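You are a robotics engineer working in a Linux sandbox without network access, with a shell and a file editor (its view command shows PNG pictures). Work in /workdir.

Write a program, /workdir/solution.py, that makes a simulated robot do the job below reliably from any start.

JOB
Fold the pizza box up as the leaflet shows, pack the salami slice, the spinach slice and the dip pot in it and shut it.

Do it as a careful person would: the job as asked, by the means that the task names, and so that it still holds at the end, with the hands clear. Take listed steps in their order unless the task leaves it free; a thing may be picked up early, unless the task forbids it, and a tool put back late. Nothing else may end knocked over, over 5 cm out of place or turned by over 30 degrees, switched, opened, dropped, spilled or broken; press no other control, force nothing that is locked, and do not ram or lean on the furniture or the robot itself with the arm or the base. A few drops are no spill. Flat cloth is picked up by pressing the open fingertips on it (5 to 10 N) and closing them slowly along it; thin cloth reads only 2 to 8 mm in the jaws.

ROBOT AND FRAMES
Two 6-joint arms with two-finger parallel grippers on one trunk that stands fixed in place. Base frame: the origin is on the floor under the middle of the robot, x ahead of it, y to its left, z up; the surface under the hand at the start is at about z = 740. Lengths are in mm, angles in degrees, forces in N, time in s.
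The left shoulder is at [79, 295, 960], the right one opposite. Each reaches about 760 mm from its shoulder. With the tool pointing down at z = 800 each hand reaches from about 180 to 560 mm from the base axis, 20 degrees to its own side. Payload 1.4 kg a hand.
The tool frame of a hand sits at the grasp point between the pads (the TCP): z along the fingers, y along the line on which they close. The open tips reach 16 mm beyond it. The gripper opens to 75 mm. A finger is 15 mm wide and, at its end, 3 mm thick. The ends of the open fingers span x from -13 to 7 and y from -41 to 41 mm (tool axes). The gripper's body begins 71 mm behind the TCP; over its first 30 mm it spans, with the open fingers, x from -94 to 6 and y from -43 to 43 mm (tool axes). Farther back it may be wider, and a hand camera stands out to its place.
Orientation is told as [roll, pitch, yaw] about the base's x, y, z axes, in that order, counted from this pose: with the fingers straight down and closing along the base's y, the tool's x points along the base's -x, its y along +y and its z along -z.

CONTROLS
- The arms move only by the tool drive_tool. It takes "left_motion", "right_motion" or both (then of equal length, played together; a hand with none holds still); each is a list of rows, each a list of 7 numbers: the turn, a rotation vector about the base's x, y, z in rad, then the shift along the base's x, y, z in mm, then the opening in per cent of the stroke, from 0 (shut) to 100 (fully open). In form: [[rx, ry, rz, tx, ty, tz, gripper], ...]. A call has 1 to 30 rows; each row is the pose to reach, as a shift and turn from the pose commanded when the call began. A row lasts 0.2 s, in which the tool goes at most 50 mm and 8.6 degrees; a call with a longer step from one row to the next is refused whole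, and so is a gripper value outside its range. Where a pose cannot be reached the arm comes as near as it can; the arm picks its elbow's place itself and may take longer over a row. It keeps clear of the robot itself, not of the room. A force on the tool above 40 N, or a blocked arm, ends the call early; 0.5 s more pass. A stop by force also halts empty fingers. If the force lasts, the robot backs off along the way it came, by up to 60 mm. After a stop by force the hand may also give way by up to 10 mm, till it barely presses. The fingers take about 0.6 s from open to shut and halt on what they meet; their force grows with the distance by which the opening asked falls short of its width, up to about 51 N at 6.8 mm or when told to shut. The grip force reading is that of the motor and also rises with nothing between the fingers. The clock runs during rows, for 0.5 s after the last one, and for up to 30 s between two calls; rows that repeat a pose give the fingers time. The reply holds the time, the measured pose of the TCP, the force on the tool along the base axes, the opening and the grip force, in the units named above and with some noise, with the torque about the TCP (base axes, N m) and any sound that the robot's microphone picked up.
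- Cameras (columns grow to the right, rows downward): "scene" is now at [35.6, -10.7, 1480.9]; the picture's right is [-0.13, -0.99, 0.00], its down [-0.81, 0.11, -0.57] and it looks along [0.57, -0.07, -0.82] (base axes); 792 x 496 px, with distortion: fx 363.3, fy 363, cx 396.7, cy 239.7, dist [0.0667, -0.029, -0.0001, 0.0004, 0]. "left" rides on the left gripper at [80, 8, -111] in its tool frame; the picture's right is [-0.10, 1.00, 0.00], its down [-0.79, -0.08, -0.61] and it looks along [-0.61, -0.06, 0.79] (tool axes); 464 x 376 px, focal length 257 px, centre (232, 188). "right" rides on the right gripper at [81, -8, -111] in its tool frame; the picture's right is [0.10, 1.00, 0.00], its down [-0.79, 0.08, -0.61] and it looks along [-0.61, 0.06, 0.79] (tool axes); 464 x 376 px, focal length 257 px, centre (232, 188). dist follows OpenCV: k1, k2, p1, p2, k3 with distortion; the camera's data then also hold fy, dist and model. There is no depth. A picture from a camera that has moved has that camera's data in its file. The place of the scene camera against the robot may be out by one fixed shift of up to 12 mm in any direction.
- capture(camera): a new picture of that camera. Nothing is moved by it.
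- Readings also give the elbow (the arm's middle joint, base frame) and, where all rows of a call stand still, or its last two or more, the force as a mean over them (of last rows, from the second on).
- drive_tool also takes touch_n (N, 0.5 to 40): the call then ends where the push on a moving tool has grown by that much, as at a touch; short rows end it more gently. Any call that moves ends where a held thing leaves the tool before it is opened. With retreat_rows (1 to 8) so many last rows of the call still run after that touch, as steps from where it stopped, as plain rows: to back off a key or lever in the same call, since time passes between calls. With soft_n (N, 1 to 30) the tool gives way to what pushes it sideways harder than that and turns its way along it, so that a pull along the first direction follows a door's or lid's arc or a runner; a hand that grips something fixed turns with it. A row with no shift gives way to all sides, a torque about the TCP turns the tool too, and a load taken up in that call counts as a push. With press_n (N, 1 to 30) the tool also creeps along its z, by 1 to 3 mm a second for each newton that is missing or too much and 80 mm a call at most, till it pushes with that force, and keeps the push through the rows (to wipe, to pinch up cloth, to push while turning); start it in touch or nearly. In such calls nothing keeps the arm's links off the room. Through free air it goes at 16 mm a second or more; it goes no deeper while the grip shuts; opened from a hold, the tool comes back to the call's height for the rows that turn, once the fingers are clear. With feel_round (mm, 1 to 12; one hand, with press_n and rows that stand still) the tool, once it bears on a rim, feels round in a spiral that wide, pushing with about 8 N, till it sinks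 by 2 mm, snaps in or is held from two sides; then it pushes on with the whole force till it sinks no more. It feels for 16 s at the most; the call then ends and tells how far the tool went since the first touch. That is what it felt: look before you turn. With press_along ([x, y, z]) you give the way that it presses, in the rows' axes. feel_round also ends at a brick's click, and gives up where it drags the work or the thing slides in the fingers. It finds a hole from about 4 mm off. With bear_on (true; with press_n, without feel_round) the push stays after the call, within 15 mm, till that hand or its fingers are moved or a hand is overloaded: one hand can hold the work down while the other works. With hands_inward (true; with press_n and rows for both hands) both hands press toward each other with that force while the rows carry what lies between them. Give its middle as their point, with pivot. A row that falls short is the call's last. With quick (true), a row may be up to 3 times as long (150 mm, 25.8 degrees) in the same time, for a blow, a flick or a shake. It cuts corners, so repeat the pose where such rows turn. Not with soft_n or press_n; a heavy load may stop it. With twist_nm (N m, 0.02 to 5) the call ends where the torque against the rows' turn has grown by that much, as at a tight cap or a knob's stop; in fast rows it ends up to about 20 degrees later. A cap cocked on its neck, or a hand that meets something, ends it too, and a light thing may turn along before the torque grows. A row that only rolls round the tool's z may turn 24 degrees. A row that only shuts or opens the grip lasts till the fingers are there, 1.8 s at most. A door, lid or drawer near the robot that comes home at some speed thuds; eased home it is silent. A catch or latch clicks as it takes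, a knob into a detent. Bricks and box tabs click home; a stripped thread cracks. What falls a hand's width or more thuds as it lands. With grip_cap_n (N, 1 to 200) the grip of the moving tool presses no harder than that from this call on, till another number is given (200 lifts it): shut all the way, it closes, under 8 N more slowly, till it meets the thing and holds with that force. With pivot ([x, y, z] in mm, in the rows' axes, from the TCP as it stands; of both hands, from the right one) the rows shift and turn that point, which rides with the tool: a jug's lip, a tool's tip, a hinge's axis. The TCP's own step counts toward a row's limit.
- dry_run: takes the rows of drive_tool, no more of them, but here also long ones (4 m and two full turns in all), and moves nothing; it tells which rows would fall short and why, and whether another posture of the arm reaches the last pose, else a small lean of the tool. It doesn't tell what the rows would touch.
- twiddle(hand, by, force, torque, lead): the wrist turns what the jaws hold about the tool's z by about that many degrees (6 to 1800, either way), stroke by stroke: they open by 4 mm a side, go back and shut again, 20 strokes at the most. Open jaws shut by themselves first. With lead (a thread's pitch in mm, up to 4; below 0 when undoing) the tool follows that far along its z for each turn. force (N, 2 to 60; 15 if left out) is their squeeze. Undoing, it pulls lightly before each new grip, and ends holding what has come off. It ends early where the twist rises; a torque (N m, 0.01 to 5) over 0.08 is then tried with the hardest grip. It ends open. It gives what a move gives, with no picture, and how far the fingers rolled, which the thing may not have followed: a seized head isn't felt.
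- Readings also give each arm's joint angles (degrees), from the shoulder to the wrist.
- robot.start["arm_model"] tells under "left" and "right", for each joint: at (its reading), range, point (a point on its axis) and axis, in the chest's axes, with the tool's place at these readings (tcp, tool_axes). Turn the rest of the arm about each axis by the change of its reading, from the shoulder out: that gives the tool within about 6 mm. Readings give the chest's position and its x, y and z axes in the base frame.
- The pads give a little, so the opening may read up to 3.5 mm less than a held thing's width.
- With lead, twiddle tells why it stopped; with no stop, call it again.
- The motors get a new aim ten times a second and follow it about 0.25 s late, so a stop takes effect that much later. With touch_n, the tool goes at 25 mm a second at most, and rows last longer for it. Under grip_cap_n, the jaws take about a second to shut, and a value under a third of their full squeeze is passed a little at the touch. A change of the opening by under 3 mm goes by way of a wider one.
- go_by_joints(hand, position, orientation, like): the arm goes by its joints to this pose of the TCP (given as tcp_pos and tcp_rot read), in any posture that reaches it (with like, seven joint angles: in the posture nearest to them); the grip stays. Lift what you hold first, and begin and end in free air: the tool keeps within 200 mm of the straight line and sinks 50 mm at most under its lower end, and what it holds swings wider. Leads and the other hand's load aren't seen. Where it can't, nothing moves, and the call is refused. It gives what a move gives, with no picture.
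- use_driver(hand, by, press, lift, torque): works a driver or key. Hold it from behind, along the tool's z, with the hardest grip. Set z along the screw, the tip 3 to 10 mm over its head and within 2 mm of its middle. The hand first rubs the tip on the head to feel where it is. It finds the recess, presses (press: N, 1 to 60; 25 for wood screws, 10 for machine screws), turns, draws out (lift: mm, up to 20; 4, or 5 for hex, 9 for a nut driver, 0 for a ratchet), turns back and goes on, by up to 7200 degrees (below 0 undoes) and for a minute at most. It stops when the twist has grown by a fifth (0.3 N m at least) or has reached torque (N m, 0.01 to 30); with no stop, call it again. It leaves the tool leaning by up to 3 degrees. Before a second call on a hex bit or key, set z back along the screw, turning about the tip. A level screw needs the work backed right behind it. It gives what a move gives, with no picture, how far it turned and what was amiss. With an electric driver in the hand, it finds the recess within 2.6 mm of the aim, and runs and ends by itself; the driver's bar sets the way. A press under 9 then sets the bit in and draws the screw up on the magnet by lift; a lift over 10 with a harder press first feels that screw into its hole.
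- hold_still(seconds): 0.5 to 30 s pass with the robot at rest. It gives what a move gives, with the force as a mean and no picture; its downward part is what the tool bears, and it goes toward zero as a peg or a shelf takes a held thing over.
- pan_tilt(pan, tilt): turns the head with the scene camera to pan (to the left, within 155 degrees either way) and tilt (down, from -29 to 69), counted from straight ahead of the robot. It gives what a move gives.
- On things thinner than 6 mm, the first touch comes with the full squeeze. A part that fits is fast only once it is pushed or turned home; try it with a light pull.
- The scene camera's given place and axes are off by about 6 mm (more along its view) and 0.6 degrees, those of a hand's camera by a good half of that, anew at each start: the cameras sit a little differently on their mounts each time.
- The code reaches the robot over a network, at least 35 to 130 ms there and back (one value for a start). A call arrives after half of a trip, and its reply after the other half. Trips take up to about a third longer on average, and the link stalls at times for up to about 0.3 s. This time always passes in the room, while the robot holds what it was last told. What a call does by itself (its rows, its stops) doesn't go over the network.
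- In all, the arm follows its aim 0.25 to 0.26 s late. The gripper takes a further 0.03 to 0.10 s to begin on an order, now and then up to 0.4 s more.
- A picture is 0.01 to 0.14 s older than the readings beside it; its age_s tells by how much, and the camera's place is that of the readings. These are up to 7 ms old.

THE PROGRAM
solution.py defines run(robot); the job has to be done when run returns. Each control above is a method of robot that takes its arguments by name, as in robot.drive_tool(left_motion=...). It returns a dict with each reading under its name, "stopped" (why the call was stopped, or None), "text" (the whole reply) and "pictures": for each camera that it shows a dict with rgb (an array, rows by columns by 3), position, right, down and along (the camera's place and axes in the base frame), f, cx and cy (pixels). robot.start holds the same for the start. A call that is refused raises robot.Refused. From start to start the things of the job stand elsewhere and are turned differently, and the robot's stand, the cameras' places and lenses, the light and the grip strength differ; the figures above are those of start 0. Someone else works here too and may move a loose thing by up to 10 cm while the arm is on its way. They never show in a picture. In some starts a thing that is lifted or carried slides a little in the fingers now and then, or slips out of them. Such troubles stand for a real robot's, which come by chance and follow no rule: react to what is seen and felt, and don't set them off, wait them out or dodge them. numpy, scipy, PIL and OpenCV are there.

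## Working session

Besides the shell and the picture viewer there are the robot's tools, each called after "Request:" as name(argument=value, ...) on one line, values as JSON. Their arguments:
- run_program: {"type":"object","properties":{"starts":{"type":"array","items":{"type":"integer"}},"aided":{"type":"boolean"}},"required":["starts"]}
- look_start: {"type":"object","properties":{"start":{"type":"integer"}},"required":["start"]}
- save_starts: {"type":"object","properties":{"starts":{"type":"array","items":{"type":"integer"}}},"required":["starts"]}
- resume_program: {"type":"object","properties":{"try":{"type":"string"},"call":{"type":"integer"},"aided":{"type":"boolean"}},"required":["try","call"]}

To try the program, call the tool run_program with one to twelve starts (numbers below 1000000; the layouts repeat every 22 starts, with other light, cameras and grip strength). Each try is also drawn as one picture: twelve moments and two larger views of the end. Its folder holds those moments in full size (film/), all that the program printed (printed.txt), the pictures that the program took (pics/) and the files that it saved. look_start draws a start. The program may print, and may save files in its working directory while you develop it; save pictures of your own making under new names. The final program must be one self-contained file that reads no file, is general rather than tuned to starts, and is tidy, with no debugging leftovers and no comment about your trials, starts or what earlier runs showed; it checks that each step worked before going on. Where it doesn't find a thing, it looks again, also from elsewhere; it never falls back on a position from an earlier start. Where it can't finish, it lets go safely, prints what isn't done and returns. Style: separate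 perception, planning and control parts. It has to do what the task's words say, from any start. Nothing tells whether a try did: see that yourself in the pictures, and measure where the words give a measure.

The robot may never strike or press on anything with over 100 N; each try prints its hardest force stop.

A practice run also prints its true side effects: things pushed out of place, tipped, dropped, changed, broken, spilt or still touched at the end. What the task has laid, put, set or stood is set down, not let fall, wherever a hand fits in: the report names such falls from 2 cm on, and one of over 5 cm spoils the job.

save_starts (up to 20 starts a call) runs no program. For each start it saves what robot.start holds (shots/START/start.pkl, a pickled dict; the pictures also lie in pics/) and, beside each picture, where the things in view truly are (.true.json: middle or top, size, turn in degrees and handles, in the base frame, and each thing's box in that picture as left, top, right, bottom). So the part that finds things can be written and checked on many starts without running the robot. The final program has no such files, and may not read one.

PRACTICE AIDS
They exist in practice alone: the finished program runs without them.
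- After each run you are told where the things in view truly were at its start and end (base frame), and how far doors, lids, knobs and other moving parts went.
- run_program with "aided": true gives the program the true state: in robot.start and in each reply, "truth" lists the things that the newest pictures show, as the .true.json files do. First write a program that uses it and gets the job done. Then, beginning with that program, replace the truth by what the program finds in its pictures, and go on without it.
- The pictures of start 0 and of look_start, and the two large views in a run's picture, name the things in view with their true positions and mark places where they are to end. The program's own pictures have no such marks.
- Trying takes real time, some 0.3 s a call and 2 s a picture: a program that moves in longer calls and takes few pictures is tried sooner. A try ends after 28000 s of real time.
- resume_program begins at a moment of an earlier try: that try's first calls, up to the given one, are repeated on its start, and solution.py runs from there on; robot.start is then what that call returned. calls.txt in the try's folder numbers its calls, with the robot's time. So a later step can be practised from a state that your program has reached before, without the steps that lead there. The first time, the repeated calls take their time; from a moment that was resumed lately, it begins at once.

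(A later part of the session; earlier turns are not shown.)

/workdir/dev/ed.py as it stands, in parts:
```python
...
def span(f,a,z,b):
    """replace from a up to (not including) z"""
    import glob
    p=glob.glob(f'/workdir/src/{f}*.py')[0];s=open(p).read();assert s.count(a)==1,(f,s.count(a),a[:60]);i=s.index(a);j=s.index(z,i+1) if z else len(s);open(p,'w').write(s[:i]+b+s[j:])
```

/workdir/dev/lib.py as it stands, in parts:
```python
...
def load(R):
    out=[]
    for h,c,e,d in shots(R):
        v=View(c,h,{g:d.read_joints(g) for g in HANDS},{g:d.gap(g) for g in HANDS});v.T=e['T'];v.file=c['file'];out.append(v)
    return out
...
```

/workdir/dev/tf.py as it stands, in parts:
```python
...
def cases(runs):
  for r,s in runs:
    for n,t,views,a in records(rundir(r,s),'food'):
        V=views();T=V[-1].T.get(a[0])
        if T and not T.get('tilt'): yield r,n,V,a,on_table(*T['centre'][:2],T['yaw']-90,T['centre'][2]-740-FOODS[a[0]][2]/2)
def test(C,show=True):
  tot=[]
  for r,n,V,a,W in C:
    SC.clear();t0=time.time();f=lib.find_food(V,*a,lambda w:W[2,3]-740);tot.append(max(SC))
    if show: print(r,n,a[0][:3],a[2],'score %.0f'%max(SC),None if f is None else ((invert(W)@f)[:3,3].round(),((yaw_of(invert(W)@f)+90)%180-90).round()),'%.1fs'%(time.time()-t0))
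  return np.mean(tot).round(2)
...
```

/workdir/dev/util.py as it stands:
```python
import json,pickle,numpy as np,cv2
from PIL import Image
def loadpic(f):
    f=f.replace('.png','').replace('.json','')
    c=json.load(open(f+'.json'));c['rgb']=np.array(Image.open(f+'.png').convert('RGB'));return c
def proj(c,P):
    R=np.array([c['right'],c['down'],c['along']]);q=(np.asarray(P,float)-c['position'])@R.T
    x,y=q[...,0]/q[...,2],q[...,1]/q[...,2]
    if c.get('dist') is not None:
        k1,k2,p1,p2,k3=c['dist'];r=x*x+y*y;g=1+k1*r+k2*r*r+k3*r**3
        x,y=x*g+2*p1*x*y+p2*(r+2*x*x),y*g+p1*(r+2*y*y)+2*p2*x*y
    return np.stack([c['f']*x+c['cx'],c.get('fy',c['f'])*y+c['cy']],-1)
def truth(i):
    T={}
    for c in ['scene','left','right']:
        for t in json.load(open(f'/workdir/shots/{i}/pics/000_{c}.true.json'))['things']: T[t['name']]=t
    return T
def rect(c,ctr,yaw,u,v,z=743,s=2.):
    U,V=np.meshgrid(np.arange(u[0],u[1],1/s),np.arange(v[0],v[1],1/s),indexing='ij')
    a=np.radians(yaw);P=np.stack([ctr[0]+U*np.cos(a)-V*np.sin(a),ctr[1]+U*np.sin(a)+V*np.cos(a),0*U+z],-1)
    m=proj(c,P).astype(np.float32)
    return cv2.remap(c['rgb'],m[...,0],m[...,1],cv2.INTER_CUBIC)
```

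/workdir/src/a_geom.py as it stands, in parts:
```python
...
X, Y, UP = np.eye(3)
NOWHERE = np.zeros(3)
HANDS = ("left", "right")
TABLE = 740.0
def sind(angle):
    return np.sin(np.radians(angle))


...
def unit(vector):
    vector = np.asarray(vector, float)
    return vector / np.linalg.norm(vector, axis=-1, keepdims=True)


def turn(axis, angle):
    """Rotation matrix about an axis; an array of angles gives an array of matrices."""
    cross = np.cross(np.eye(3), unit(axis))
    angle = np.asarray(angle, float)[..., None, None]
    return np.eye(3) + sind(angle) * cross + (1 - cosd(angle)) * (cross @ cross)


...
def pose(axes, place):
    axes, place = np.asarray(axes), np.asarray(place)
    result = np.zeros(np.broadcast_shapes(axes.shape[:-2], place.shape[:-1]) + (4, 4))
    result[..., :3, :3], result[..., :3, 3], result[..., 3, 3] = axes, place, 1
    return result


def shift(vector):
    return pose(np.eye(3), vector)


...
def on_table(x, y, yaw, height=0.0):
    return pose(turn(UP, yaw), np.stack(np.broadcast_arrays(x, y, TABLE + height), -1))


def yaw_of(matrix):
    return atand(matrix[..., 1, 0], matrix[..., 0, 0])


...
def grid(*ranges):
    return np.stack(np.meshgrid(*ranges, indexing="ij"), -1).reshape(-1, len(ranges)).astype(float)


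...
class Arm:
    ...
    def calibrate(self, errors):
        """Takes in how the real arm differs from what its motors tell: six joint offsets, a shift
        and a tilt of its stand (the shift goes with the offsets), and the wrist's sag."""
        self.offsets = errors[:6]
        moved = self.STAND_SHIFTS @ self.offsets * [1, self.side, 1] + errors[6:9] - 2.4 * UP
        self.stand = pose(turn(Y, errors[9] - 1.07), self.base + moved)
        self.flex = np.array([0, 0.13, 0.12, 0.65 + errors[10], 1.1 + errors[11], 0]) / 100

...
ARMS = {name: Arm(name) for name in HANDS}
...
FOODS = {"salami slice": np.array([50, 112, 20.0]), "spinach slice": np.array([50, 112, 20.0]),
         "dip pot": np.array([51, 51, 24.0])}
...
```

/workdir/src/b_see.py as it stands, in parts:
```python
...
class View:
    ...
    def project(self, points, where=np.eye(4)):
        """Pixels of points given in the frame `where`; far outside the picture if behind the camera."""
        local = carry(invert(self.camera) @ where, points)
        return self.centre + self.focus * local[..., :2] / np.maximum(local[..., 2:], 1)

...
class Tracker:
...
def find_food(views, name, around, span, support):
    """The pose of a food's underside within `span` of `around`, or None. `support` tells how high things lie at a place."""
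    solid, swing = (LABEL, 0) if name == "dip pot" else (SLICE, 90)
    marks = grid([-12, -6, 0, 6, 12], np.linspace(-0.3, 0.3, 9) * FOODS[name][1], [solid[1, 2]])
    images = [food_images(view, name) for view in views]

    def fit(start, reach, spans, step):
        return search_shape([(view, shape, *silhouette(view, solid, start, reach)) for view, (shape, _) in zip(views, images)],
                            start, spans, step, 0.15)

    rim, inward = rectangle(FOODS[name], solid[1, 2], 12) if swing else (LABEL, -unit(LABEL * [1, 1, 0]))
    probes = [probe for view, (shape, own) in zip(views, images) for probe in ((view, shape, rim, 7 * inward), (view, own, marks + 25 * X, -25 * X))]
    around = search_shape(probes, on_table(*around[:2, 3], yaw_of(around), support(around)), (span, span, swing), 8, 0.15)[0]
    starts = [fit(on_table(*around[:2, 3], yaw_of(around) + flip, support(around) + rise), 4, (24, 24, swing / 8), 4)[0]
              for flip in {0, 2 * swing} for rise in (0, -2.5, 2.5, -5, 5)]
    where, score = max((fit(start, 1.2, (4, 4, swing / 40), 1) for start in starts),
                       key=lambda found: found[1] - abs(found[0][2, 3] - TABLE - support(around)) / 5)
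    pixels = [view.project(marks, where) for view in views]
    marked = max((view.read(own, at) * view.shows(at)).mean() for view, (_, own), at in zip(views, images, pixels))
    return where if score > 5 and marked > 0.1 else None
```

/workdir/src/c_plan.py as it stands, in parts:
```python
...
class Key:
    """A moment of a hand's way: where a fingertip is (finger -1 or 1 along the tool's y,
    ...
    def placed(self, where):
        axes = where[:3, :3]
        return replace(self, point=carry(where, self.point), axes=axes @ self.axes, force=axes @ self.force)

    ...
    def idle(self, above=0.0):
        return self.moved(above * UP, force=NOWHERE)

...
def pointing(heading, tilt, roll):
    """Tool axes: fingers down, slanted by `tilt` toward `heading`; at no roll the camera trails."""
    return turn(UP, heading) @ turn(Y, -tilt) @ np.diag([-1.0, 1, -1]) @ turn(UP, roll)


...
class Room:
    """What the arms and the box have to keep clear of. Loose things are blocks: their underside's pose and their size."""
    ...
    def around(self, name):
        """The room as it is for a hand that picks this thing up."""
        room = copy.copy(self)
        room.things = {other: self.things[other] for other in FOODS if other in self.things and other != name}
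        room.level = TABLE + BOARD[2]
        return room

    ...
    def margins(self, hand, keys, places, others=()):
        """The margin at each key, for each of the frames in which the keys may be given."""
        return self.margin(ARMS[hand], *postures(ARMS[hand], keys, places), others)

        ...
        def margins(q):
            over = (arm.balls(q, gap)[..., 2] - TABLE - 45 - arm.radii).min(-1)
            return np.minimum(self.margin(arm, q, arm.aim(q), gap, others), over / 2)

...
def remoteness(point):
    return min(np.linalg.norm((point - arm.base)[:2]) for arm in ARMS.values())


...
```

```bash
cd /workdir; sed -n 140,348p src/a_geom.py; cat dev/lib.py
```

```text
    UPPER, FORE, BEND, WRIST = 264.0, 252.24, 13.76, 74.1
    HAND = np.array([43.9, 0, 182.3])
    WEIGHT_AT = np.array([[-44, 0, -130.0]])
    ERROR_SPREADS = np.array([0.45, 0.4, 0.5, 2.7, 1.6, 1.6, 2, 1.5, 1.5, 0.25, 0.2, 0.25, 0.3, 0.3, 0.3])
    STAND_SHIFTS = np.array([[5.1, 1, 4.6, 4, -0.9, -0.3], [1.4, 1.4, -0.2, 0, -2, 0.7], [-1.7, -1.6, -0.2, -0.4, 0.5, 0.1]])

    def __init__(self, name):
        self.name = name
        self.side = 1.0 if name == "left" else -1.0
        self.base = np.array([60, 300 * self.side, 960.0])
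        self.offsets, self.flex, self.stand = np.zeros(6), np.zeros(6), shift(self.base)
        self.shape = hand_balls(self.side)
        self.radii = np.r_[self.shape[:, 3], 33, 33, 30, [37] * 9, 50, [38] * 4]

    def calibrate(self, errors):
        """Takes in how the real arm differs from what its motors tell: six joint offsets, a shift
        and a tilt of its stand (the shift goes with the offsets), and the wrist's sag."""
        self.offsets = errors[:6]
        moved = self.STAND_SHIFTS @ self.offsets * [1, self.side, 1] + errors[6:9] - 2.4 * UP
        self.stand = pose(turn(Y, errors[9] - 1.07), self.base + moved)
        self.flex = np.array([0, 0.13, 0.12, 0.65 + errors[10], 1.1 + errors[11], 0]) / 100

    def chain(self, q):
        """The tip's pose, and a point on each joint's axis and that axis, at joint angles q."""
        q, s = np.asarray(q, float), self.side
        swing = self.stand[:3, :3] @ turn(UP, -s * q[..., 0])
        upper, fore, wrist = (swing @ turn(Y, q[..., 1:k].sum(-1)) for k in (2, 3, 4))
        hand = wrist @ turn(X, -s * (q[..., 4] - 90)) @ turn(UP, -s * q[..., 5])
        shoulder = self.stand[:3, 3] + 20 * swing[..., 0]
        elbow = shoulder + self.UPPER * upper[..., 2]
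        pitch = elbow + fore @ np.array([-60, 0, 245.0])
        yaw = pitch + self.WRIST * wrist[..., 2]
        points = np.stack([self.stand[:3, 3] + 0 * shoulder, shoulder, elbow, pitch, yaw, yaw], -2)
        axes = np.stack([-s * swing[..., 2], *[swing[..., 1]] * 3, -s * wrist[..., 0], -s * hand[..., 2]], -2)
        return pose(hand, yaw + hand @ self.HAND), points, axes

    def forward(self, q):
        return self.chain(q)[0]

    def joints(self, tip):
        """Joint angles for a tip pose; beyond reach the elbow comes out below its range."""
        tip = invert(self.stand) @ tip
        s, axes = self.side, tip[..., :3, :3]
        centre = tip[..., :3, 3] - axes @ self.HAND
        swing = atand(centre[..., 1], centre[..., 0])
        axes = turn(UP, -swing) @ axes
        pitch = atand(axes[..., 0, 2], axes[..., 2, 2]) % 360
        lean = np.degrees(np.arcsin(np.clip(axes[..., 1, 2], -1, 1)))
        axes = turn(X, lean) @ turn(Y, -pitch) @ axes
        roll = atand(axes[..., 1, 0], axes[..., 0, 0])
        out = np.hypot(centre[..., 0], centre[..., 1]) - 20 - self.WRIST * sind(pitch)
        rise = centre[..., 2] - self.WRIST * cosd(pitch)
        stretch = (out ** 2 + rise ** 2 - self.UPPER ** 2 - self.FORE ** 2) / (2 * self.UPPER * self.FORE)
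        bend = np.degrees(np.arccos(np.clip(stretch, -1, 1)))
        lift = atand(out, rise) - atand(self.FORE * sind(bend), self.UPPER + self.FORE * cosd(bend))
        elbow = bend + self.BEND - 40 * np.maximum(stretch - 1, 0)
        return np.stack([-s * swing, lift, elbow, pitch - lift - elbow, 90 + s * lean, -s * roll], -1)

    def slack(self, q):
        """Degrees left to the nearest end of a joint's range."""
        return np.minimum(q - self.LOW, self.HIGH - q).min(-1)

    def aim(self, q, force=NOWHERE, point=NOWHERE):
        """The angles to ask of the motors so that the soft joints stand at q and exert a force at a point."""
        tip, points, axes = self.chain(q)
        sag = -self.flex * np.cross(axes, carry(tip, self.WEIGHT_AT) - points)[..., 2]
        levers = np.cross(axes, point[..., None, :] - points)
        return q - self.offsets - sag + (levers * force[..., None, :]).sum(-1) / self.STIFFNESS

    def from_motors(self, angles):
        q = angles + self.offsets
        return q + angles - self.aim(q)

    def balls(self, q, gap):
        """Middles of the balls (of size self.radii) that cover the hand and the arm."""
        tip, points, axes = self.chain(q)
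        local = self.shape[:, :3] + np.asarray(gap, float)[..., None, None] * self.shape[:, 4:] * Y
        hand = local @ np.swapaxes(tip[..., :3, :3], -1, -2) + tip[..., None, :3, 3]
        shoulder, elbow, pitch, yaw = (points[..., k, :] for k in (1, 2, 3, 4))
        rest = [yaw + self.side * d * axes[..., 4, :] for d in (45, 75, 0)]
        rest += [pitch + d * axes[..., 3, :] for d in (-12, 12)]
        rest += [pitch + t * (elbow - pitch) for t in np.linspace(0.13, 1, 8)]
        rest += [elbow + t * (shoulder - elbow) for t in (0.14, 0.28, 0.41, 0.53)]
        return np.concatenate([hand, np.stack(rest, -2)], -2)


ARMS = {name: Arm(name) for name in HANDS}
IDEAL_ARMS = {name: Arm(name) for name in HANDS}
BEAM = np.array([[-65, -405, 798], [160, 405, 893.0]])
CARD = 3.0
BOARD = np.array([140, 250, 10.0])
FOODS = {"salami slice": np.array([50, 112, 20.0]), "spinach slice": np.array([50, 112, 20.0]),
         "dip pot": np.array([51, 51, 24.0])}
LEAFLET_FACE = turn(X, -20) @ UP


class Panel:
    """A convex panel of the flat blank: its crease's middle, the way out from it, and its outline."""

    def __init__(self, parent, crease, out, outline):
        self.parent = parent
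        self.crease, self.out = np.array([*crease, CARD / 2]), np.array([*out, 0.0])
        self.axis = np.cross(self.out, UP)
        self.corners = np.array([(x, y, CARD / 2) for x, y in outline])
        self.length = ((self.corners - self.crease) @ self.out).max()
        edges = np.roll(self.corners, -1, 0) - self.corners
        self.middles = self.corners + edges / 2
        self.normals = np.vstack([unit(np.cross(edges, UP)), UP, -UP])
        self.levels = np.r_[(self.normals[:-2] * self.corners).sum(1), CARD, 0]
        self.cut = np.zeros(len(self.levels), bool)
        counts = (np.linalg.norm(edges, axis=1) / 4).astype(int)
        edge = np.repeat(np.arange(len(edges)), counts)
        shares = np.concatenate([(np.arange(count) + 0.5) / count for count in counts])
        self.rim, self.rim_way = self.corners[edge] + shares[:, None] * edges[edge], unit(edges[edge])
        inner = self.corners.mean(0) + grid(*[np.arange(-60, 61, 30)] * 2, [0])
        self.spots = np.vstack([self.rim[::3], inner[self.outside(inner) < 0]])

    def outside(self, points):
        """About how far points lie outside the panel."""
        return (points @ self.normals.T - self.levels).max(-1)

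    def meet(self, eye, rays):
        """How far along each ray it meets the panel, and on which of its faces."""
        speeds = self.normals @ rays.T + 1e-9
        depths = (self.levels - self.normals @ eye)[:, None] / speeds
        entries = np.where(speeds < 0, depths, -np.inf)
        entry = entries.max(0)
        hit = (entry > 0) & (entry < np.where(speeds > 0, depths, np.inf).min(0))
        return np.where(hit, entry, np.inf), entries.argmax(0)


def blank():
    def whole(*half):
        return [*half, *((-x, y) for x, y in half[::-1])]

    panels = {
        "floor": Panel("", (0, 0), (1, 0), whole((91.5, -96.5), (91.5, 96.5))),
        "front wall": Panel("floor", (0, -96.5), (0, -1), whole((93, -145.5), (93, -96.5))),
        "wall top": Panel("front wall", (0, -145.5), (0, -1), whole((89, -152.5), (89, -145.5))),
        "inner wall": Panel("wall top", (0, -152.5), (0, -1), whole((86, -199.5), (89, -152.5))),
        "back wall": Panel("floor", (0, 96.5), (0, 1), whole((91.5, 96.5), (91.5, 145.5))),
        "lid": Panel("back wall", (0, 145.5), (0, 1), whole((87, 145.5), (87, 329))),
        "lid flap": Panel("lid", (0, 329), (0, 1), whole((82, 329), (71, 369))),
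    }
    for name, s in (("right", 1), ("left", -1)):
        def mirror(*points):
            return [(s * x, y) for x, y in points][::s]

        side = name + " side"
        panels[side] = Panel("floor", (s * 91.5, 0), (s, 0), mirror(
            (91.5, -93.5), (141, -93.5), (141, 93.5), (91.5, 93.5)))
        panels[name + " front ear"] = Panel(side, (s * 116, -93.5), (0, -1), mirror(
            (94, -93.5), (94, -153.5), (128, -153.5), (139.3, -133), (139.3, -93.5)))
        panels[name + " back ear"] = Panel(side, (s * 116, 93.5), (0, 1), mirror(
            (94, 93.5), (139.3, 93.5), (139.3, 128), (128, 148.5), (94, 148.5)))
        panels[name + " lid wing"] = Panel("lid", (s * 87, 250), (s, 0), mirror(
            (87, 148), (100, 154), (112, 167), (121, 181), (128, 196), (128, 308), (87, 322)))
        panels[name + " tab"] = Panel("inner wall", (s * 50, -199.5), (0, -1), mirror(
            (33, -199.5), (33, -202.3), (68, -202.3), (68, -199.5)))
    for name, panel in panels.items():
        joined = [other for key, other in panels.items() if other.parent == name or key == panel.parent]
        beyond = panel.middles + 0.4 * panel.normals[:-2]
        panel.cut[:-2] = np.min([other.outside(beyond) for other in joined], 0) > 0
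    return panels


PANELS = blank()


@dataclass
class Box:
    """Where the box lies and how far each crease is folded."""
    where: np.ndarray
    angles: dict = field(default_factory=lambda: dict.fromkeys(PANELS, 0.0))

    def folded(self, angles):
        return Box(self.where, {**self.angles, **angles})

    def sprung(self, names, share):
        return self.folded({name: share * self.angles[name] for name in names})

    def frames(self):
        """For each panel, the move from its place in the flat blank to its place in the box frame."""
        frames = {"": np.eye(4)}
        for name, panel in PANELS.items():
            frames[name] = frames[panel.parent]
            if self.angles[name]:
                frames[name] = frames[name] @ about(panel.crease, turn(panel.axis, self.angles[name]))
        del frames[""]
        return frames

    def cloud(self, names=PANELS):
        """Points on panels, in the box frame."""
        frames = self.frames()
        return np.vstack([carry(frames[name], PANELS[name].spots) for name in names])

    def meet(self, eye, rays, names=PANELS):
        """How far along each ray (box frame) it meets the box, and how white that looks there:
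        1 on a lit face, 0.5 on one in shadow, 0 on a brown cut edge."""
        frames = self.frames()
        nearest, white = np.full(len(rays), np.inf), np.zeros(len(rays))
        for name in names:
            panel, axes = PANELS[name], frames[name][:3, :3]
            depth, face = panel.meet(carry(invert(frames[name]), eye), rays @ axes)
            low = eye[2] + np.minimum(depth, 1e4) * rays[:, 2] < 10
            lit = (panel.normals @ axes[2])[face] > np.where(low, 0.5, -0.2)
            white = np.where(depth < nearest, ~panel.cut[face] * (0.5 + 0.5 * lit), white)
            nearest = np.minimum(depth, nearest)
        return nearest, white
import sys,glob,pickle,time;sys.path.insert(0,'/workdir/dev')
from util import loadpic,truth,Image
for f in sorted(glob.glob('/workdir/src/*.py')): exec(compile(open(f).read(),f,'exec'))
np.set_printoptions(suppress=True,linewidth=200,precision=2)
def campose(c): return pose(np.array([c['right'],c['down'],c['along']]).T,c['position'])
def rundir(n,s=None): return glob.glob(f'/workdir/runs/{n:03d}_start{"*" if s is None else s}')[0]
def shots(R,off=0):
    """(hand, picture, log entry, driver) for each hand picture of a run"""
    L=pickle.load(open(R+'/log.pkl','rb'));out=[];k=0
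    for f in sorted(glob.glob(R+'/pics/*_left.png')+glob.glob(R+'/pics/*_right.png')):
        h=f[:-4].split('_')[-1];c=loadpic(f);c['file']=f
        for j in range(k,len(L)):
            d=Driver.__new__(Driver);d.reply=L[j]['o']
            if np.linalg.norm(carry(invert(d.reading(h)),c['position'])-[80.5,8*ARMS[h].side,-111])<1.5: out.append((h,c,L[min(j+1,len(L)-1)],d));k=j;break
    return out
def overlay(view,box,span=3,zoom=1):
    im=np.clip(view.rgb*185*(.55+.45*view.free[...,None]),0,255).astype(np.uint8);im=cv2.resize(im,None,fx=zoom,fy=zoom,interpolation=cv2.INTER_CUBIC)
    o=Outline(view,box,1.6);s,f,e,n=o.match(view,box,span);p=view.project(o.points(box),box.where);good=f&(abs(((p-e)*n).sum(1))<1.6)
    for q,g in zip(p[s],good[s]): cv2.circle(im,tuple(((q+.5)*zoom*4-2).astype(int).tolist()),4,(0,200,0) if g else (255,0,0),-1,shift=2)
    return im
def sheet(ims,cols,scale=1):
    ims=[cv2.resize(i,None,fx=scale,fy=scale,interpolation=cv2.INTER_AREA) for i in ims];ims+=[ims[0]*0]*(-len(ims)%cols)
    Image.fromarray(np.vstack([np.hstack(ims[k:k+cols]) for k in range(0,len(ims),cols)])).save('/tmp/a.png')
def truebox(T):
    b=T['pizza box'];return Box(on_table(*b['centre'][:2],b['yaw'])).folded({n:T[n]['now'] for n in PANELS if n in T})
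def load(R):
    out=[]
    for h,c,e,d in shots(R):
        v=View(c,h,{g:d.read_joints(g) for g in HANDS},{g:d.gap(g) for g in HANDS});v.T=e['T'];v.file=c['file'];out.append(v)
    return out
def xyw(W): return np.r_[W[:2,3],yaw_of(W)].round(1) if W is not None else None
def surveyed(i):
    V=load(rundir(50,i));t=Tracker()
    for h in HANDS: t.find_mount([v for v in V if v.hand==h])
    ok=t.find(V);return t,V,ok
def restore(R,n):
    S=pickle.load(open(f'{R}/state_{n}.pkl','rb'));t=Tracker();t.__dict__.update(S['tracker']);t.calibrate_arms();room=Room();room.__dict__.update(S['room']);return t,room,S
def records(R,kind):
    C=pickle.load(open(R+'/rec.pkl','rb'));F=sorted(glob.glob(R+'/pics/*_left.png')+glob.glob(R+'/pics/*_right.png'),key=lambda f:int(f.split('/')[-1].split('_')[0]));F=F[len(F)-len(C['views']):]
    for k,n,d,idx,a in C['calls']:
        if k==kind:
            t=Tracker();t.__dict__.update(d);t.calibrate_arms()
            def views(idx=idx):
                V=[]
                for i in idx:
                    p,h,m,g,T=C['views'][i];v=View(dict(p,rgb=np.array(Image.open(F[i]).convert('RGB'))),h,m,g);v.T=T;V.append(t.prepare(v))
                return V
            yield n,t,views,a
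```

```bash
cd /workdir; cat > /tmp/m.py <<'E'
import cv2,numpy as np
fs=['runs/082_start2/pics/%d_right.png'%n for n in (875,877,887,895)]
ims=[cv2.imread(f) for f in fs]
cv2.imwrite('/tmp/a.png',np.vstack([np.hstack(ims[:2]),np.hstack(ims[2:])]))
E
dev/py /tmp/m.py; cat dev/py
```

```text
#!/bin/bash
export OMP_NUM_THREADS=1 OPENBLAS_NUM_THREADS=1 PYTHONPATH=$PYTHONPATH:/workdir/dev
exec python3 "$@"
```

View /tmp/a.png

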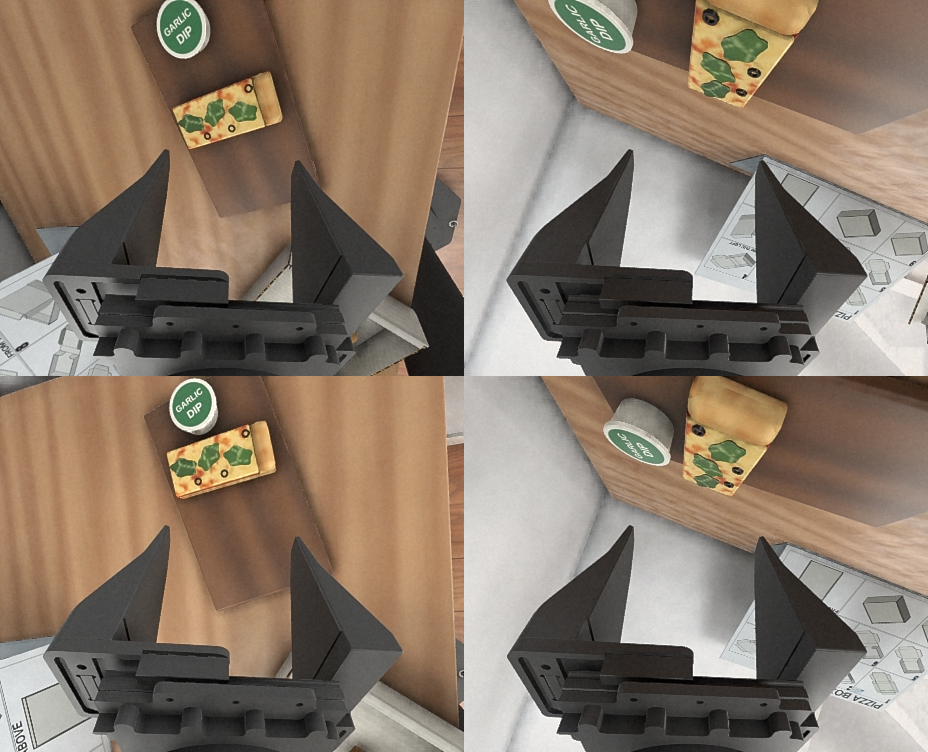

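```bash
cd /workdir/dev; cat util.py | head -30; cat pm.py; ls -la --time-style=full-iso ../runs/050_start*/log.txt ../runs/050_start*/solution.py | awk '{print $7,$9}' | head -24
```

```text
import json,pickle,numpy as np,cv2
from PIL import Image
def loadpic(f):
    f=f.replace('.png','').replace('.json','')
    c=json.load(open(f+'.json'));c['rgb']=np.array(Image.open(f+'.png').convert('RGB'));return c
def proj(c,P):
    R=np.array([c['right'],c['down'],c['along']]);q=(np.asarray(P,float)-c['position'])@R.T
    x,y=q[...,0]/q[...,2],q[...,1]/q[...,2]
    if c.get('dist') is not None:
        k1,k2,p1,p2,k3=c['dist'];r=x*x+y*y;g=1+k1*r+k2*r*r+k3*r**3
        x,y=x*g+2*p1*x*y+p2*(r+2*x*x),y*g+p1*(r+2*y*y)+2*p2*x*y
    return np.stack([c['f']*x+c['cx'],c.get('fy',c['f'])*y+c['cy']],-1)
def truth(i):
    T={}
    for c in ['scene','left','right']:
        for t in json.load(open(f'/workdir/shots/{i}/pics/000_{c}.true.json'))['things']: T[t['name']]=t
    return T
def rect(c,ctr,yaw,u,v,z=743,s=2.):
    U,V=np.meshgrid(np.arange(u[0],u[1],1/s),np.arange(v[0],v[1],1/s),indexing='ij')
    a=np.radians(yaw);P=np.stack([ctr[0]+U*np.cos(a)-V*np.sin(a),ctr[1]+U*np.sin(a)+V*np.cos(a),0*U+z],-1)
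    m=proj(c,P).astype(np.float32)
    return cv2.remap(c['rgb'],m[...,0],m[...,1],cv2.INTER_CUBIC)
"""planner mock with oracle perception: python3 pm.py START..."""
from lib import *
import traceback,lib
from k0 import Rt,rpy,Ro,margin as kmargin
class Mock:
    class Refused(Exception): pass
    def __init__(s,st): s.start=dict(st);s.o=dict(st);s.n=0;s.rows=0;s.notes=[]
    def out(s,text=''): s.n+=1;s.o=dict(s.o,text=text,stopped=None);return s.o
    def drive_tool(s,**k):
        for h in HANDS:
            if h+'_motion' in k:
                p,R=np.array(s.o[h+'_tcp_pos']),Rt(s.o[h+'_tcp_rot']);s.o=dict(s.o);rows=np.array(k[h+'_motion']);s.rows+=len(rows)
                P=pose(Ro.from_rotvec(rows[:,:3]).as_matrix()@R,p+rows[:,3:6])@TIP;m=IDEAL_ARMS[h].slack(IDEAL_ARMS[h].joints(P)).min();r=rows[-1]
                if m<0: say('UNREACH',h,round(m,1),[f.name for f in traceback.extract_stack()[-8:-3]])
                s.o[h+'_tcp_pos']=list(p+r[3:6]);s.o[h+'_tcp_rot']=list(rpy(Ro.from_rotvec(r[:3]).as_matrix()@R));s.o[h+'_finger_gap']=r[6]*.75
                if len(rows)==1 and r[6]==0: s.o[h+'_finger_gap']=50 if k.get('grip_cap_n') else 3
        return s.out()
    def hold_still(s,**k): return s.out('click click')
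def say(*a): print(*a,flush=True)
def oracle(i):
    T={**FIX[i]['T'],**truth(i)};st=pickle.load(open(f'/workdir/shots/{i}/start.pkl','rb'));m=Mock(st);job=Job(m);W=lambda t,h=0,dy=0:on_table(*t['centre'][:2],t['yaw']+dy,h)
    def survey():
        job.tracker.expect(Box(W(T['pizza box'])));L=[t for n,t in T.items() if 'leaflet' in n][0]
        job.room.leaflet=W(L)@shift([0,-96,0]);b=[t for n,t in T.items() if 'board' in n][0]
        job.room.things['board']=(W(b,0,0 if b['size'][0]<b['size'][1] else 90),BOARD)
        job.room.table_edge=FIX[i]['edge']
        for n in FOODS: job.room.things[n]=(W(T[n],10,-90),FOODS[n])
        job.hands.park(*HANDS)
    job.survey=survey;job.locate=lambda n:None;job.hands.measure=lambda *a:job.hands.park(*HANDS);job.hands.snap=lambda h:None;job.tracker.refine=lambda *v:True;job.tracker.prepare=lambda v:v
    return job,m
FIX=pickle.load(open('/workdir/dev/fix.pkl','rb'))
lib.find_food=lambda v,n,around,*a:around
def watch(name,show):
    f=globals()[name]
    def g(*a,**k):
        t0=time.time();r=f(*a,**k);LINE.append(show(r,a)+'(%.0fs)'%(time.time()-t0));return r
    setattr(lib,name,g)
LINE=[]
watch('choose',lambda r,a:'%s%.1f'%(r.hand[0],r.margin))
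watch('find_station',lambda r,a:'ST%.1f%s'%(r[0],None if r[1] is None else xyw(r[1]).round().astype(int)))
watch('plan_slide',lambda r,a:'SL%s%d%s'%(r[0][0],len(r[2]),'p' if r[1].squeeze else ''))
if __name__=='__main__':
  for i in map(int,sys.argv[1:]):
    job,m=oracle(i);f=job.fold;p=job.pack;t0=time.time()
    def fold(step): LINE.append('|'+''.join(w[0] for w in step.title.split()[2:])+':');f(step)
    def pack(n): LINE.append('|'+n[:3]+':');return p(n)
    job.fold,job.pack=fold,pack
    try: job.run()
    except Exception: traceback.print_exc()
    say(i,' '.join(LINE).replace('(0s)','').replace('(1s)',''),'calls',m.n,'rows',m.rows,'t',round(time.time()-t0));LINE.clear()
04:40:54.553109140 ../runs/050_start0/log.txt
04:40:06.829409855 ../runs/050_start0/solution.py
04:41:22.965107864 ../runs/050_start1/log.txt
04:40:42.509444910 ../runs/050_start1/solution.py
04:41:21.525107928 ../runs/050_start10/log.txt
04:40:40.995862525 ../runs/050_start10/solution.py
04:40:18.637110753 ../runs/050_start2/log.txt
04:39:30.456297969 ../runs/050_start2/solution.py
04:41:22.701126178 ../runs/050_start3/log.txt
04:40:39.973785226 ../runs/050_start3/solution.py
04:41:03.601108733 ../runs/050_start4/log.txt
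04:40:18.785230912 ../runs/050_start4/solution.py
04:40:58.933108943 ../runs/050_start5/log.txt
04:40:14.864746653 ../runs/050_start5/solution.py
04:40:19.605110709 ../runs/050_start6/log.txt
04:39:29.882358197 ../runs/050_start6/solution.py
04:40:19.689110705 ../runs/050_start7/log.txt
04:39:28.386902870 ../runs/050_start7/solution.py
04:40:20.017110691 ../runs/050_start8/log.txt
04:39:28.028540000 ../runs/050_start8/solution.py
04:40:59.981108896 ../runs/050_start9/log.txt
04:40:17.876128237 ../runs/050_start9/solution.py
```

```bash
cd /workdir/dev; cat > r1.py <<'E'
from lib import *
for a in ARMS.values(): a.calibrate(np.zeros(15))
FIX=pickle.load(open('fix.pkl','rb'))
def grasps(name):
    pot=name=='dip pot'
    headings, shorts = (range(0, 360, 15), (0, 6)) if pot else ((0, 180), (-15, 0, 15, 30))
    ways = grid(headings, (-24, -12, 0, 10, 20, 28, 35, 41, 46, 51), (0, -5,5,-10, 10, -16, 16), shorts)
    base=np.interp(abs(ways[:,1]), [0, 46, 51], [2, 5, 12]);h=base+32*abs(sind(ways[:,2]));ok=h+25*abs(sind(ways[:,2]))<(17 if pot else 12.5)
    return [Key(np.array([-s, 0, z]),turn(X, l) @ pointing(0, t, 0), 50).placed(pose(turn(UP, 90 + hd), NOWHERE)) for (hd,t,l,s),z in zip(ways[ok],h[ok])],ways[ok]
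G={n:grasps(n) for n in FOODS}
for i in range(22):
    T={**FIX.get(i,{'T':{}})['T'],**truth(i)};o=[]
    b=[t for n,t in T.items() if 'board' in n]
    for n in FOODS:
        if n not in T: o.append(n[:3]+' ?');continue
        t=T[n];W=on_table(*t['centre'][:2],t['yaw']-90,10);g,w=G[n];r=[]
        near=min(ARMS.values(),key=lambda a:np.linalg.norm((W[:3,3]-a.base)[:2]));d=unit((near.base-W[:3,3])*[1,1,0])
        for by in (0,40):
            best=(-99,)
            for h in HANDS:
                m=np.min([Room().margins(h,[k.idle(a) for k in g],shift(by*d)@W) for a in (0,50)],0);s=np.minimum(m,5)-np.abs(w)@[0,.008,.03,.012];k=s.argmax()
                best=max(best,(s[k],m.max(),h[0],tuple(w[k,1:].astype(int).tolist())))
            r.append('%.0f%s%s'%best[1:])
            if best[1]>8: break
        o.append('%s %d %s'%(n[:3],remoteness(W[:3,3]),' > '.join(r)))
    print(i,'board',[round(x) for x in (*b[0]['centre'][:2],b[0]['yaw'])] if b else None,' | '.join(o).replace(', ',','))
E
./py r1.py
```

```text
0 board [653, -35, -53] sal 564 16r(0,-10,0) | spi 652 19l(51,0,15) | dip 717 -16l(51,5,6) > 21l(46,0,0)
1 board [656, -72, -118] sal 584 21r(35,0,0) | spi 640 22r(46,0,0) | dip 705 4r(51,5,6) > 22r(46,0,0)
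2 board [652, -149, -120] sal 552 21r(20,0,0) | spi 613 23r(41,0,0) | dip 682 21r(51,0,0)
3 board [640, 50, 171] sal 615 22l(35,0,0) | spi 631 21l(41,0,0) | dip 626 22r(35,0,0)
4 board [574, -96, 63] sal 614 22r(46,0,0) | spi 551 21r(20,0,0) | dip 493 21r(0,0,0)
5 board [594, -68, 29] sal 597 22r(28,0,0) | spi 582 21r(28,0,0) | dip 565 21l(-24,0,0)
6 board [625, -73, -23] sal 550 21r(20,0,0) | spi 610 21r(46,0,0) | dip 662 22l(46,0,0)
7 board [580, -85, -118] sal 511 21r(10,0,0) | spi 564 21r(28,0,0) | dip 627 22r(35,0,0)
8 board [614, -65, 130] sal 685 17l(51,0,15) | spi 599 21l(46,0,0) | dip 516 22r(0,0,0)
9 board [600, -163, 67] sal 628 -16r(46,-5,30) > 23r(-24,5,0) | spi 554 22r(28,0,0) | dip 484 22r(0,0,0)
10 board [569, -90, -52] sal 468 21r(0,0,0) | spi 554 21r(-12,-5,0) | dip 637 22r(41,0,0)
11 board None sal 675 3l(51,0,30) > 18l(51,0,15) | spi 590 21l(51,0,0) | dip 510 23r(0,0,0)
12 board None sal 714 -0l(51,0,30) > 17l(51,0,15) | spi 631 17l(51,0,15) | dip 553 22r(0,5,0)
13 board None sal 689 21l(51,0,0) | spi 647 21r(46,0,0) | dip 609 23r(35,0,0)
14 board None sal 652 22r(46,0,0) | spi 691 17l(51,0,30) | dip 672 21l(46,0,0)
15 board [515, -274, 59] sal 530 22r(0,0,0) | spi 453 21r(0,0,0) | dip 381 21r(0,0,0)
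16 board [558, -288, -97] sal 412 20r(0,0,0) | spi 501 22r(0,0,0) | dip 589 22r(28,0,0)
17 board None sal 678 21l(46,0,0) | spi 651 21l(46,0,0) | dip 589 22r(28,0,0)
18 board None sal 594 22r(35,0,0) | spi 548 22r(20,0,0) | dip 510 23r(0,0,0)
19 board None sal 642 21r(46,0,0) | spi 590 21r(35,0,0) | dip 553 22r(-12,0,0)
20 board None sal 694 14l(51,0,30) | spi 629 21r(51,0,0) | dip 576 23r(28,0,0)
21 board None sal 570 21r(28,0,0) | spi 617 22r(35,0,0) | dip 672 21r(46,0,0)
```

```bash
cd /workdir; cat dev/tf.py; sed -n '/^def search_shape/,/^def search_place/p;/^def rectangle/,/^def find_food/p' src/b_see.py; cat dev/ed.py
```

```text
from lib import *
import lib
SC=[]
ss=lib.search_shape
def spy(*a):
    r=ss(*a)
    if a[3]==1: SC.append(r[1])
    return r
lib.search_shape=spy
def cases(runs):
  for r,s in runs:
    for n,t,views,a in records(rundir(r,s),'food'):
        V=views();T=V[-1].T.get(a[0])
        if T and not T.get('tilt'): yield r,n,V,a,on_table(*T['centre'][:2],T['yaw']-90,T['centre'][2]-740-FOODS[a[0]][2]/2)
def test(C,show=True):
  tot=[]
  for r,n,V,a,W in C:
    SC.clear();t0=time.time();f=lib.find_food(V,*a,lambda w:W[2,3]-740);tot.append(max(SC))
    if show: print(r,n,a[0][:3],a[2],'score %.0f'%max(SC),None if f is None else ((invert(W)@f)[:3,3].round(),((yaw_of(invert(W)@f)+90)%180-90).round()),'%.1fs'%(time.time()-t0))
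  return np.mean(tot).round(2)
if __name__=='__main__':
    C=list(cases([(81,2),(74,2)]));test(C)
    S=[c for c in C if c[3][0]!='dip pot' and c[3][2]<50];P=[c for c in C if c[3][0]=='dip pot']
    for h in (9,12,15):
      for w in (24,25):
        lib.SLICE=np.vstack([grid([-w, w], [-56, 52], [1, h]), grid([-23, 23], [55], [14]), grid([-22, 22], [48], [20])]);print(h,w,test(S,0))
    for r in (20,21,22): lib.LABEL=turn(UP, np.arange(0, 360, 10)) @ [r, 0, 24];print(r,test(P,0))
def search_shape(probes, around, spans, step, doubt=0.3):
    """The place near `around` (within spans of x, y and yaw) at which a shape shows best, and its score.
    Each probe is a view, an image that is bright on the shape, points on its rim and steps into it."""
    moves = grid(*(np.arange(-(span // size), span // size + 1) * size for span, size in zip(spans, (step, step, step / 2.5))))
    places = around @ on_table(*moves.T, -TABLE)
    scores = -((moves / np.maximum(spans, 1)) ** 2).sum(1)
    for view, image, rim, inward in probes:
        for part in np.array_split(np.arange(len(places)), 1 + len(places) // 1000):
            inside, outside = (view.project(rim + sense * inward, places[part]) for sense in (1, -1))
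            contrast = view.read(image, inside) - view.read(image, outside)
            scores[part] += ((contrast - doubt) * view.shows(inside) * view.shows(outside)).sum(1)
    return places[scores.argmax()], scores.max()


def search_place(views, box, span, swing):
def rectangle(size, height, step):
    """Points on a level rectangle's rim, and steps into it."""
    rim, inward = [], []
    for across, along in ((X, Y), (-X, Y), (Y, X), (-Y, X)):
        half = np.r_[size[:2], 0] / 2
        for t in np.arange(step / 2 - half @ along, half @ along, step):
            rim.append(half * across + t * along + height * UP)
            inward.append(-across)
    return np.array(rim), np.array(inward)


def find_fixtures(views, box):
    """The table's near right corner and the leaflet's foot (x along them, y away from the robot), and the board."""
    for view in views:
        for panel in PANELS.values():
            view.hide(carry(box.where, panel.corners))

    def locate(image, rim, inward, around, spans, doubt):
        for step, reach in ((16, 12), (4, 5)):
            probes = [(view, image(view), rim, reach * inward) for view in views]
            around, score = search_shape(probes, around, spans, step, doubt)
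            spans = np.minimum(spans, (24, 24, 8))
        return around if score > 4 else None

    edge = locate(lambda view: view.wood, grid(np.arange(-400, 600, 20), [0], [0]), Y, on_table(200, 0, -90), (0, 200, 80), 0.15)
    if edge is None:
        return None, None, None
    foot, side = grid(np.arange(-195, 196, 30), [0], [0]), np.arange(20, 150, 30)[:, None] * LEAFLET_FACE
    leaflet = locate(lambda view: view.white, np.vstack([foot, side - 210 * X, side + 210 * X]),
                     np.repeat([LEAFLET_FACE, X, -X], [len(foot), len(side), len(side)], 0), edge @ shift(400 * Y), (450, 160, 25), 0.3)
    board = locate(lambda view: -view.wood - view.white, *rectangle(BOARD, BOARD[2], 30),
                   on_table(600, -100, 0), (250, 320, 90), 0.15)
    if board is None:
        return None, None, None
    beside_board = edge @ shift(carry(invert(edge) @ board, rectangle(BOARD, 0, 5)[0])[:, 0].max() * X)
    corner = locate(lambda view: view.wood - view.grey, grid([0], np.arange(10, 500, 15), [0]), -X,
                    beside_board @ shift(200 * X), (192, 0, 0), 0.3)
    return beside_board if corner is None else corner, leaflet, board


def food_images(view, name):
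    """Where a picture has the colours of a slice or of the pot's label, and those that only this food has."""
    red, green, blue = np.moveaxis(view.rgb + 0.02, -1, 0)
    if name == "dip pot":
        label = ramp(green / red, 1.1, 1.3) * ramp(blue / red, 0.9, 1.05)
        return label, label
    table = np.median(np.r_[(green - blue)[view.wood > 0.35], [0.13] * 3000])
    baked = np.maximum(ramp(green - blue, 1.15 * table, 1.65 * table), ramp(red - blue, 3 * table, 3.6 * table)).astype(np.float32)
    if name == "salami slice":
        return baked, ramp(green / red, 0.58, 0.48)
    leaves = ramp(green / red, 1.0, 1.15) * ramp(blue / red, 0.95, 0.8)
    return np.maximum(baked, leaves), leaves


SLICE = np.vstack([grid([-24.5, 24.5], [-56, 52], [0, 17]), grid([-24, 24], [54], [15]), grid([-22, 22], [48], [20])])
LABEL = turn(UP, np.arange(0, 360, 10)) @ [21, 0, 24]


def silhouette(view, solid, where, reach):
    """Points round a convex solid as a view shows it, and steps into it."""
    pixels = view.project(solid, where)
    hull = cv2.convexHull(pixels.astype(np.float32), returnPoints=False)[:, 0]
    hull = np.r_[hull, hull[0]]
    lengths = np.r_[0, np.cumsum(np.linalg.norm(np.diff(pixels[hull], axis=0), axis=1))]
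    rim = np.column_stack([np.interp(np.linspace(0, lengths[-1], 50), lengths, axis) for axis in solid[hull].T])
    across = unit(np.cross(np.gradient(rim, axis=0), rim - view.rays(view.centre, where)[0]) + 1e-9)
    return rim, reach * across * np.sign((across * (solid.mean(0) - rim)).sum(1))[:, None]


def find_food(views, name, around, span, support):
def sub(f,a,b,n=1):
    import glob
    p=glob.glob(f'/workdir/src/{f}*.py')[0];s=open(p).read();assert s.count(a)==n,(f,s.count(a),a[:60]);open(p,'w').write(s.replace(a,b))
def span(f,a,z,b):
    """replace from a up to (not including) z"""
    import glob
    p=glob.glob(f'/workdir/src/{f}*.py')[0];s=open(p).read();assert s.count(a)==1,(f,s.count(a),a[:60]);i=s.index(a);j=s.index(z,i+1) if z else len(s);open(p,'w').write(s[:i]+b+s[j:])
```

```bash
cd /workdir/dev; cat > /tmp/e.py <<'E'
from ed import *
span('b','    starts = [fit(on_table(*around[:2, 3], yaw_of(around) + flip','    pixels = [view.project(marks','''    starts = [fit(around @ on_table(0, 0, flip, -TABLE), 4, (24, 24, swing / 8), 4)[0] for flip in {0, 2 * swing}]
    where, score = max((fit(start, 2, (4, 4, swing / 40), 1) for start in starts), key=lambda found: found[1])
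''')
E
./py /tmp/e.py; cat > /tmp/t.py <<'E'
from tf import *
test(list(cases([(81,2),(82,2),(74,2)])))
E
./py /tmp/t.py
```

```text
81 772 sal 200 score 39 (array([ 1., -2.,  0.]), np.float64(-0.0)) 1.8s
81 774 sal 24 score 33 (array([ 1., -7.,  0.]), np.float64(0.0)) 0.1s
81 795 sal 200 score 29 (array([1., 0., 0.]), np.float64(-0.0)) 1.9s
81 797 spi 200 score 38 (array([ 0., -1.,  0.]), np.float64(-1.0)) 1.4s
81 799 spi 24 score 26 (array([  0., -10.,   0.]), np.float64(-0.0)) 0.1s
81 818 spi 200 score 39 (array([ 3., -5.,  0.]), np.float64(0.0)) 1.0s
81 820 spi 24 score 32 (array([ 0., -4.,  0.]), np.float64(-0.0)) 0.1s
81 823 spi 200 score 40 (array([ 2., -5.,  0.]), np.float64(0.0)) 1.0s
81 825 spi 24 score 28 (array([ 0., -4.,  0.]), np.float64(-0.0)) 0.1s
81 835 spi 200 score 36 (array([ 1., -0.,  0.]), np.float64(0.0)) 1.2s
81 841 spi 200 score 36 (array([-3., -2.,  0.]), np.float64(-0.0)) 1.0s
81 843 spi 24 score 36 (array([-0., -6.,  0.]), np.float64(1.0)) 0.1s
81 846 spi 200 score 41 (array([ 2., -4.,  0.]), np.float64(1.0)) 1.2s
81 848 spi 24 score 40 (array([-0., -6.,  0.]), np.float64(0.0)) 0.1s
82 797 spi 200 score 38 (array([ 1., -1.,  0.]), np.float64(-1.0)) 1.2s
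82 799 spi 24 score 31 (array([-1., -6.,  0.]), np.float64(0.0)) 0.1s
82 802 spi 200 score 41 (array([ 2., -5.,  0.]), np.float64(-0.0)) 1.2s
82 804 spi 24 score 22 (array([  0., -13.,   0.]), np.float64(-1.0)) 0.1s
82 814 spi 200 score 37 (array([ 1., -0.,  0.]), np.float64(-0.0)) 1.3s
82 816 spi 24 score 38 (array([-0., -5.,  0.]), np.float64(-0.0)) 0.1s
82 819 spi 200 score 41 (array([ 2., -4.,  0.]), np.float64(0.0)) 1.5s
82 821 spi 24 score 34 (array([-0., -6.,  0.]), np.float64(-0.0)) 0.1s
82 828 spi 200 score 36 (array([ 1., -2.,  0.]), np.float64(-0.0)) 1.0s
82 833 spi 200 score 33 (array([-2., -1.,  0.]), np.float64(-0.0)) 0.9s
74 837 sal 200 score 21 (array([-0.,  1.,  0.]), np.float64(-1.0)) 0.9s
74 846 sal 200 score 38 (array([-0., -1.,  0.]), np.float64(-0.0)) 0.9s
74 855 sal 200 score 40 (array([-1., -3.,  0.]), np.float64(1.0)) 1.0s
74 857 sal 16 score 29 (array([ 2., -8.,  0.]), np.float64(-0.0)) 0.0s
74 876 sal 200 score 39 (array([ 2., -2.,  0.]), np.float64(1.0)) 1.2s
74 883 spi 200 score 38 (array([ 1., -2.,  0.]), np.float64(-1.0)) 1.1s
74 885 spi 16 score 23 (array([ 0., -8.,  0.]), np.float64(-1.0)) 0.0s
74 894 spi 200 score 38 (array([ 1., -2.,  0.]), np.float64(-1.0)) 1.2s
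74 896 spi 16 score 24 (array([ -0., -10.,   0.]), np.float64(-0.0)) 0.1s
74 923 dip 200 score 42 (array([-2., -6.,  0.]), np.float64(81.0)) 0.0s
74 932 dip 200 score 42 (array([-1., -5.,  0.]), np.float64(81.0)) 0.0s
74 934 dip 16 score 40 (array([-2., -2.,  0.]), np.float64(81.0)) 0.0s
```

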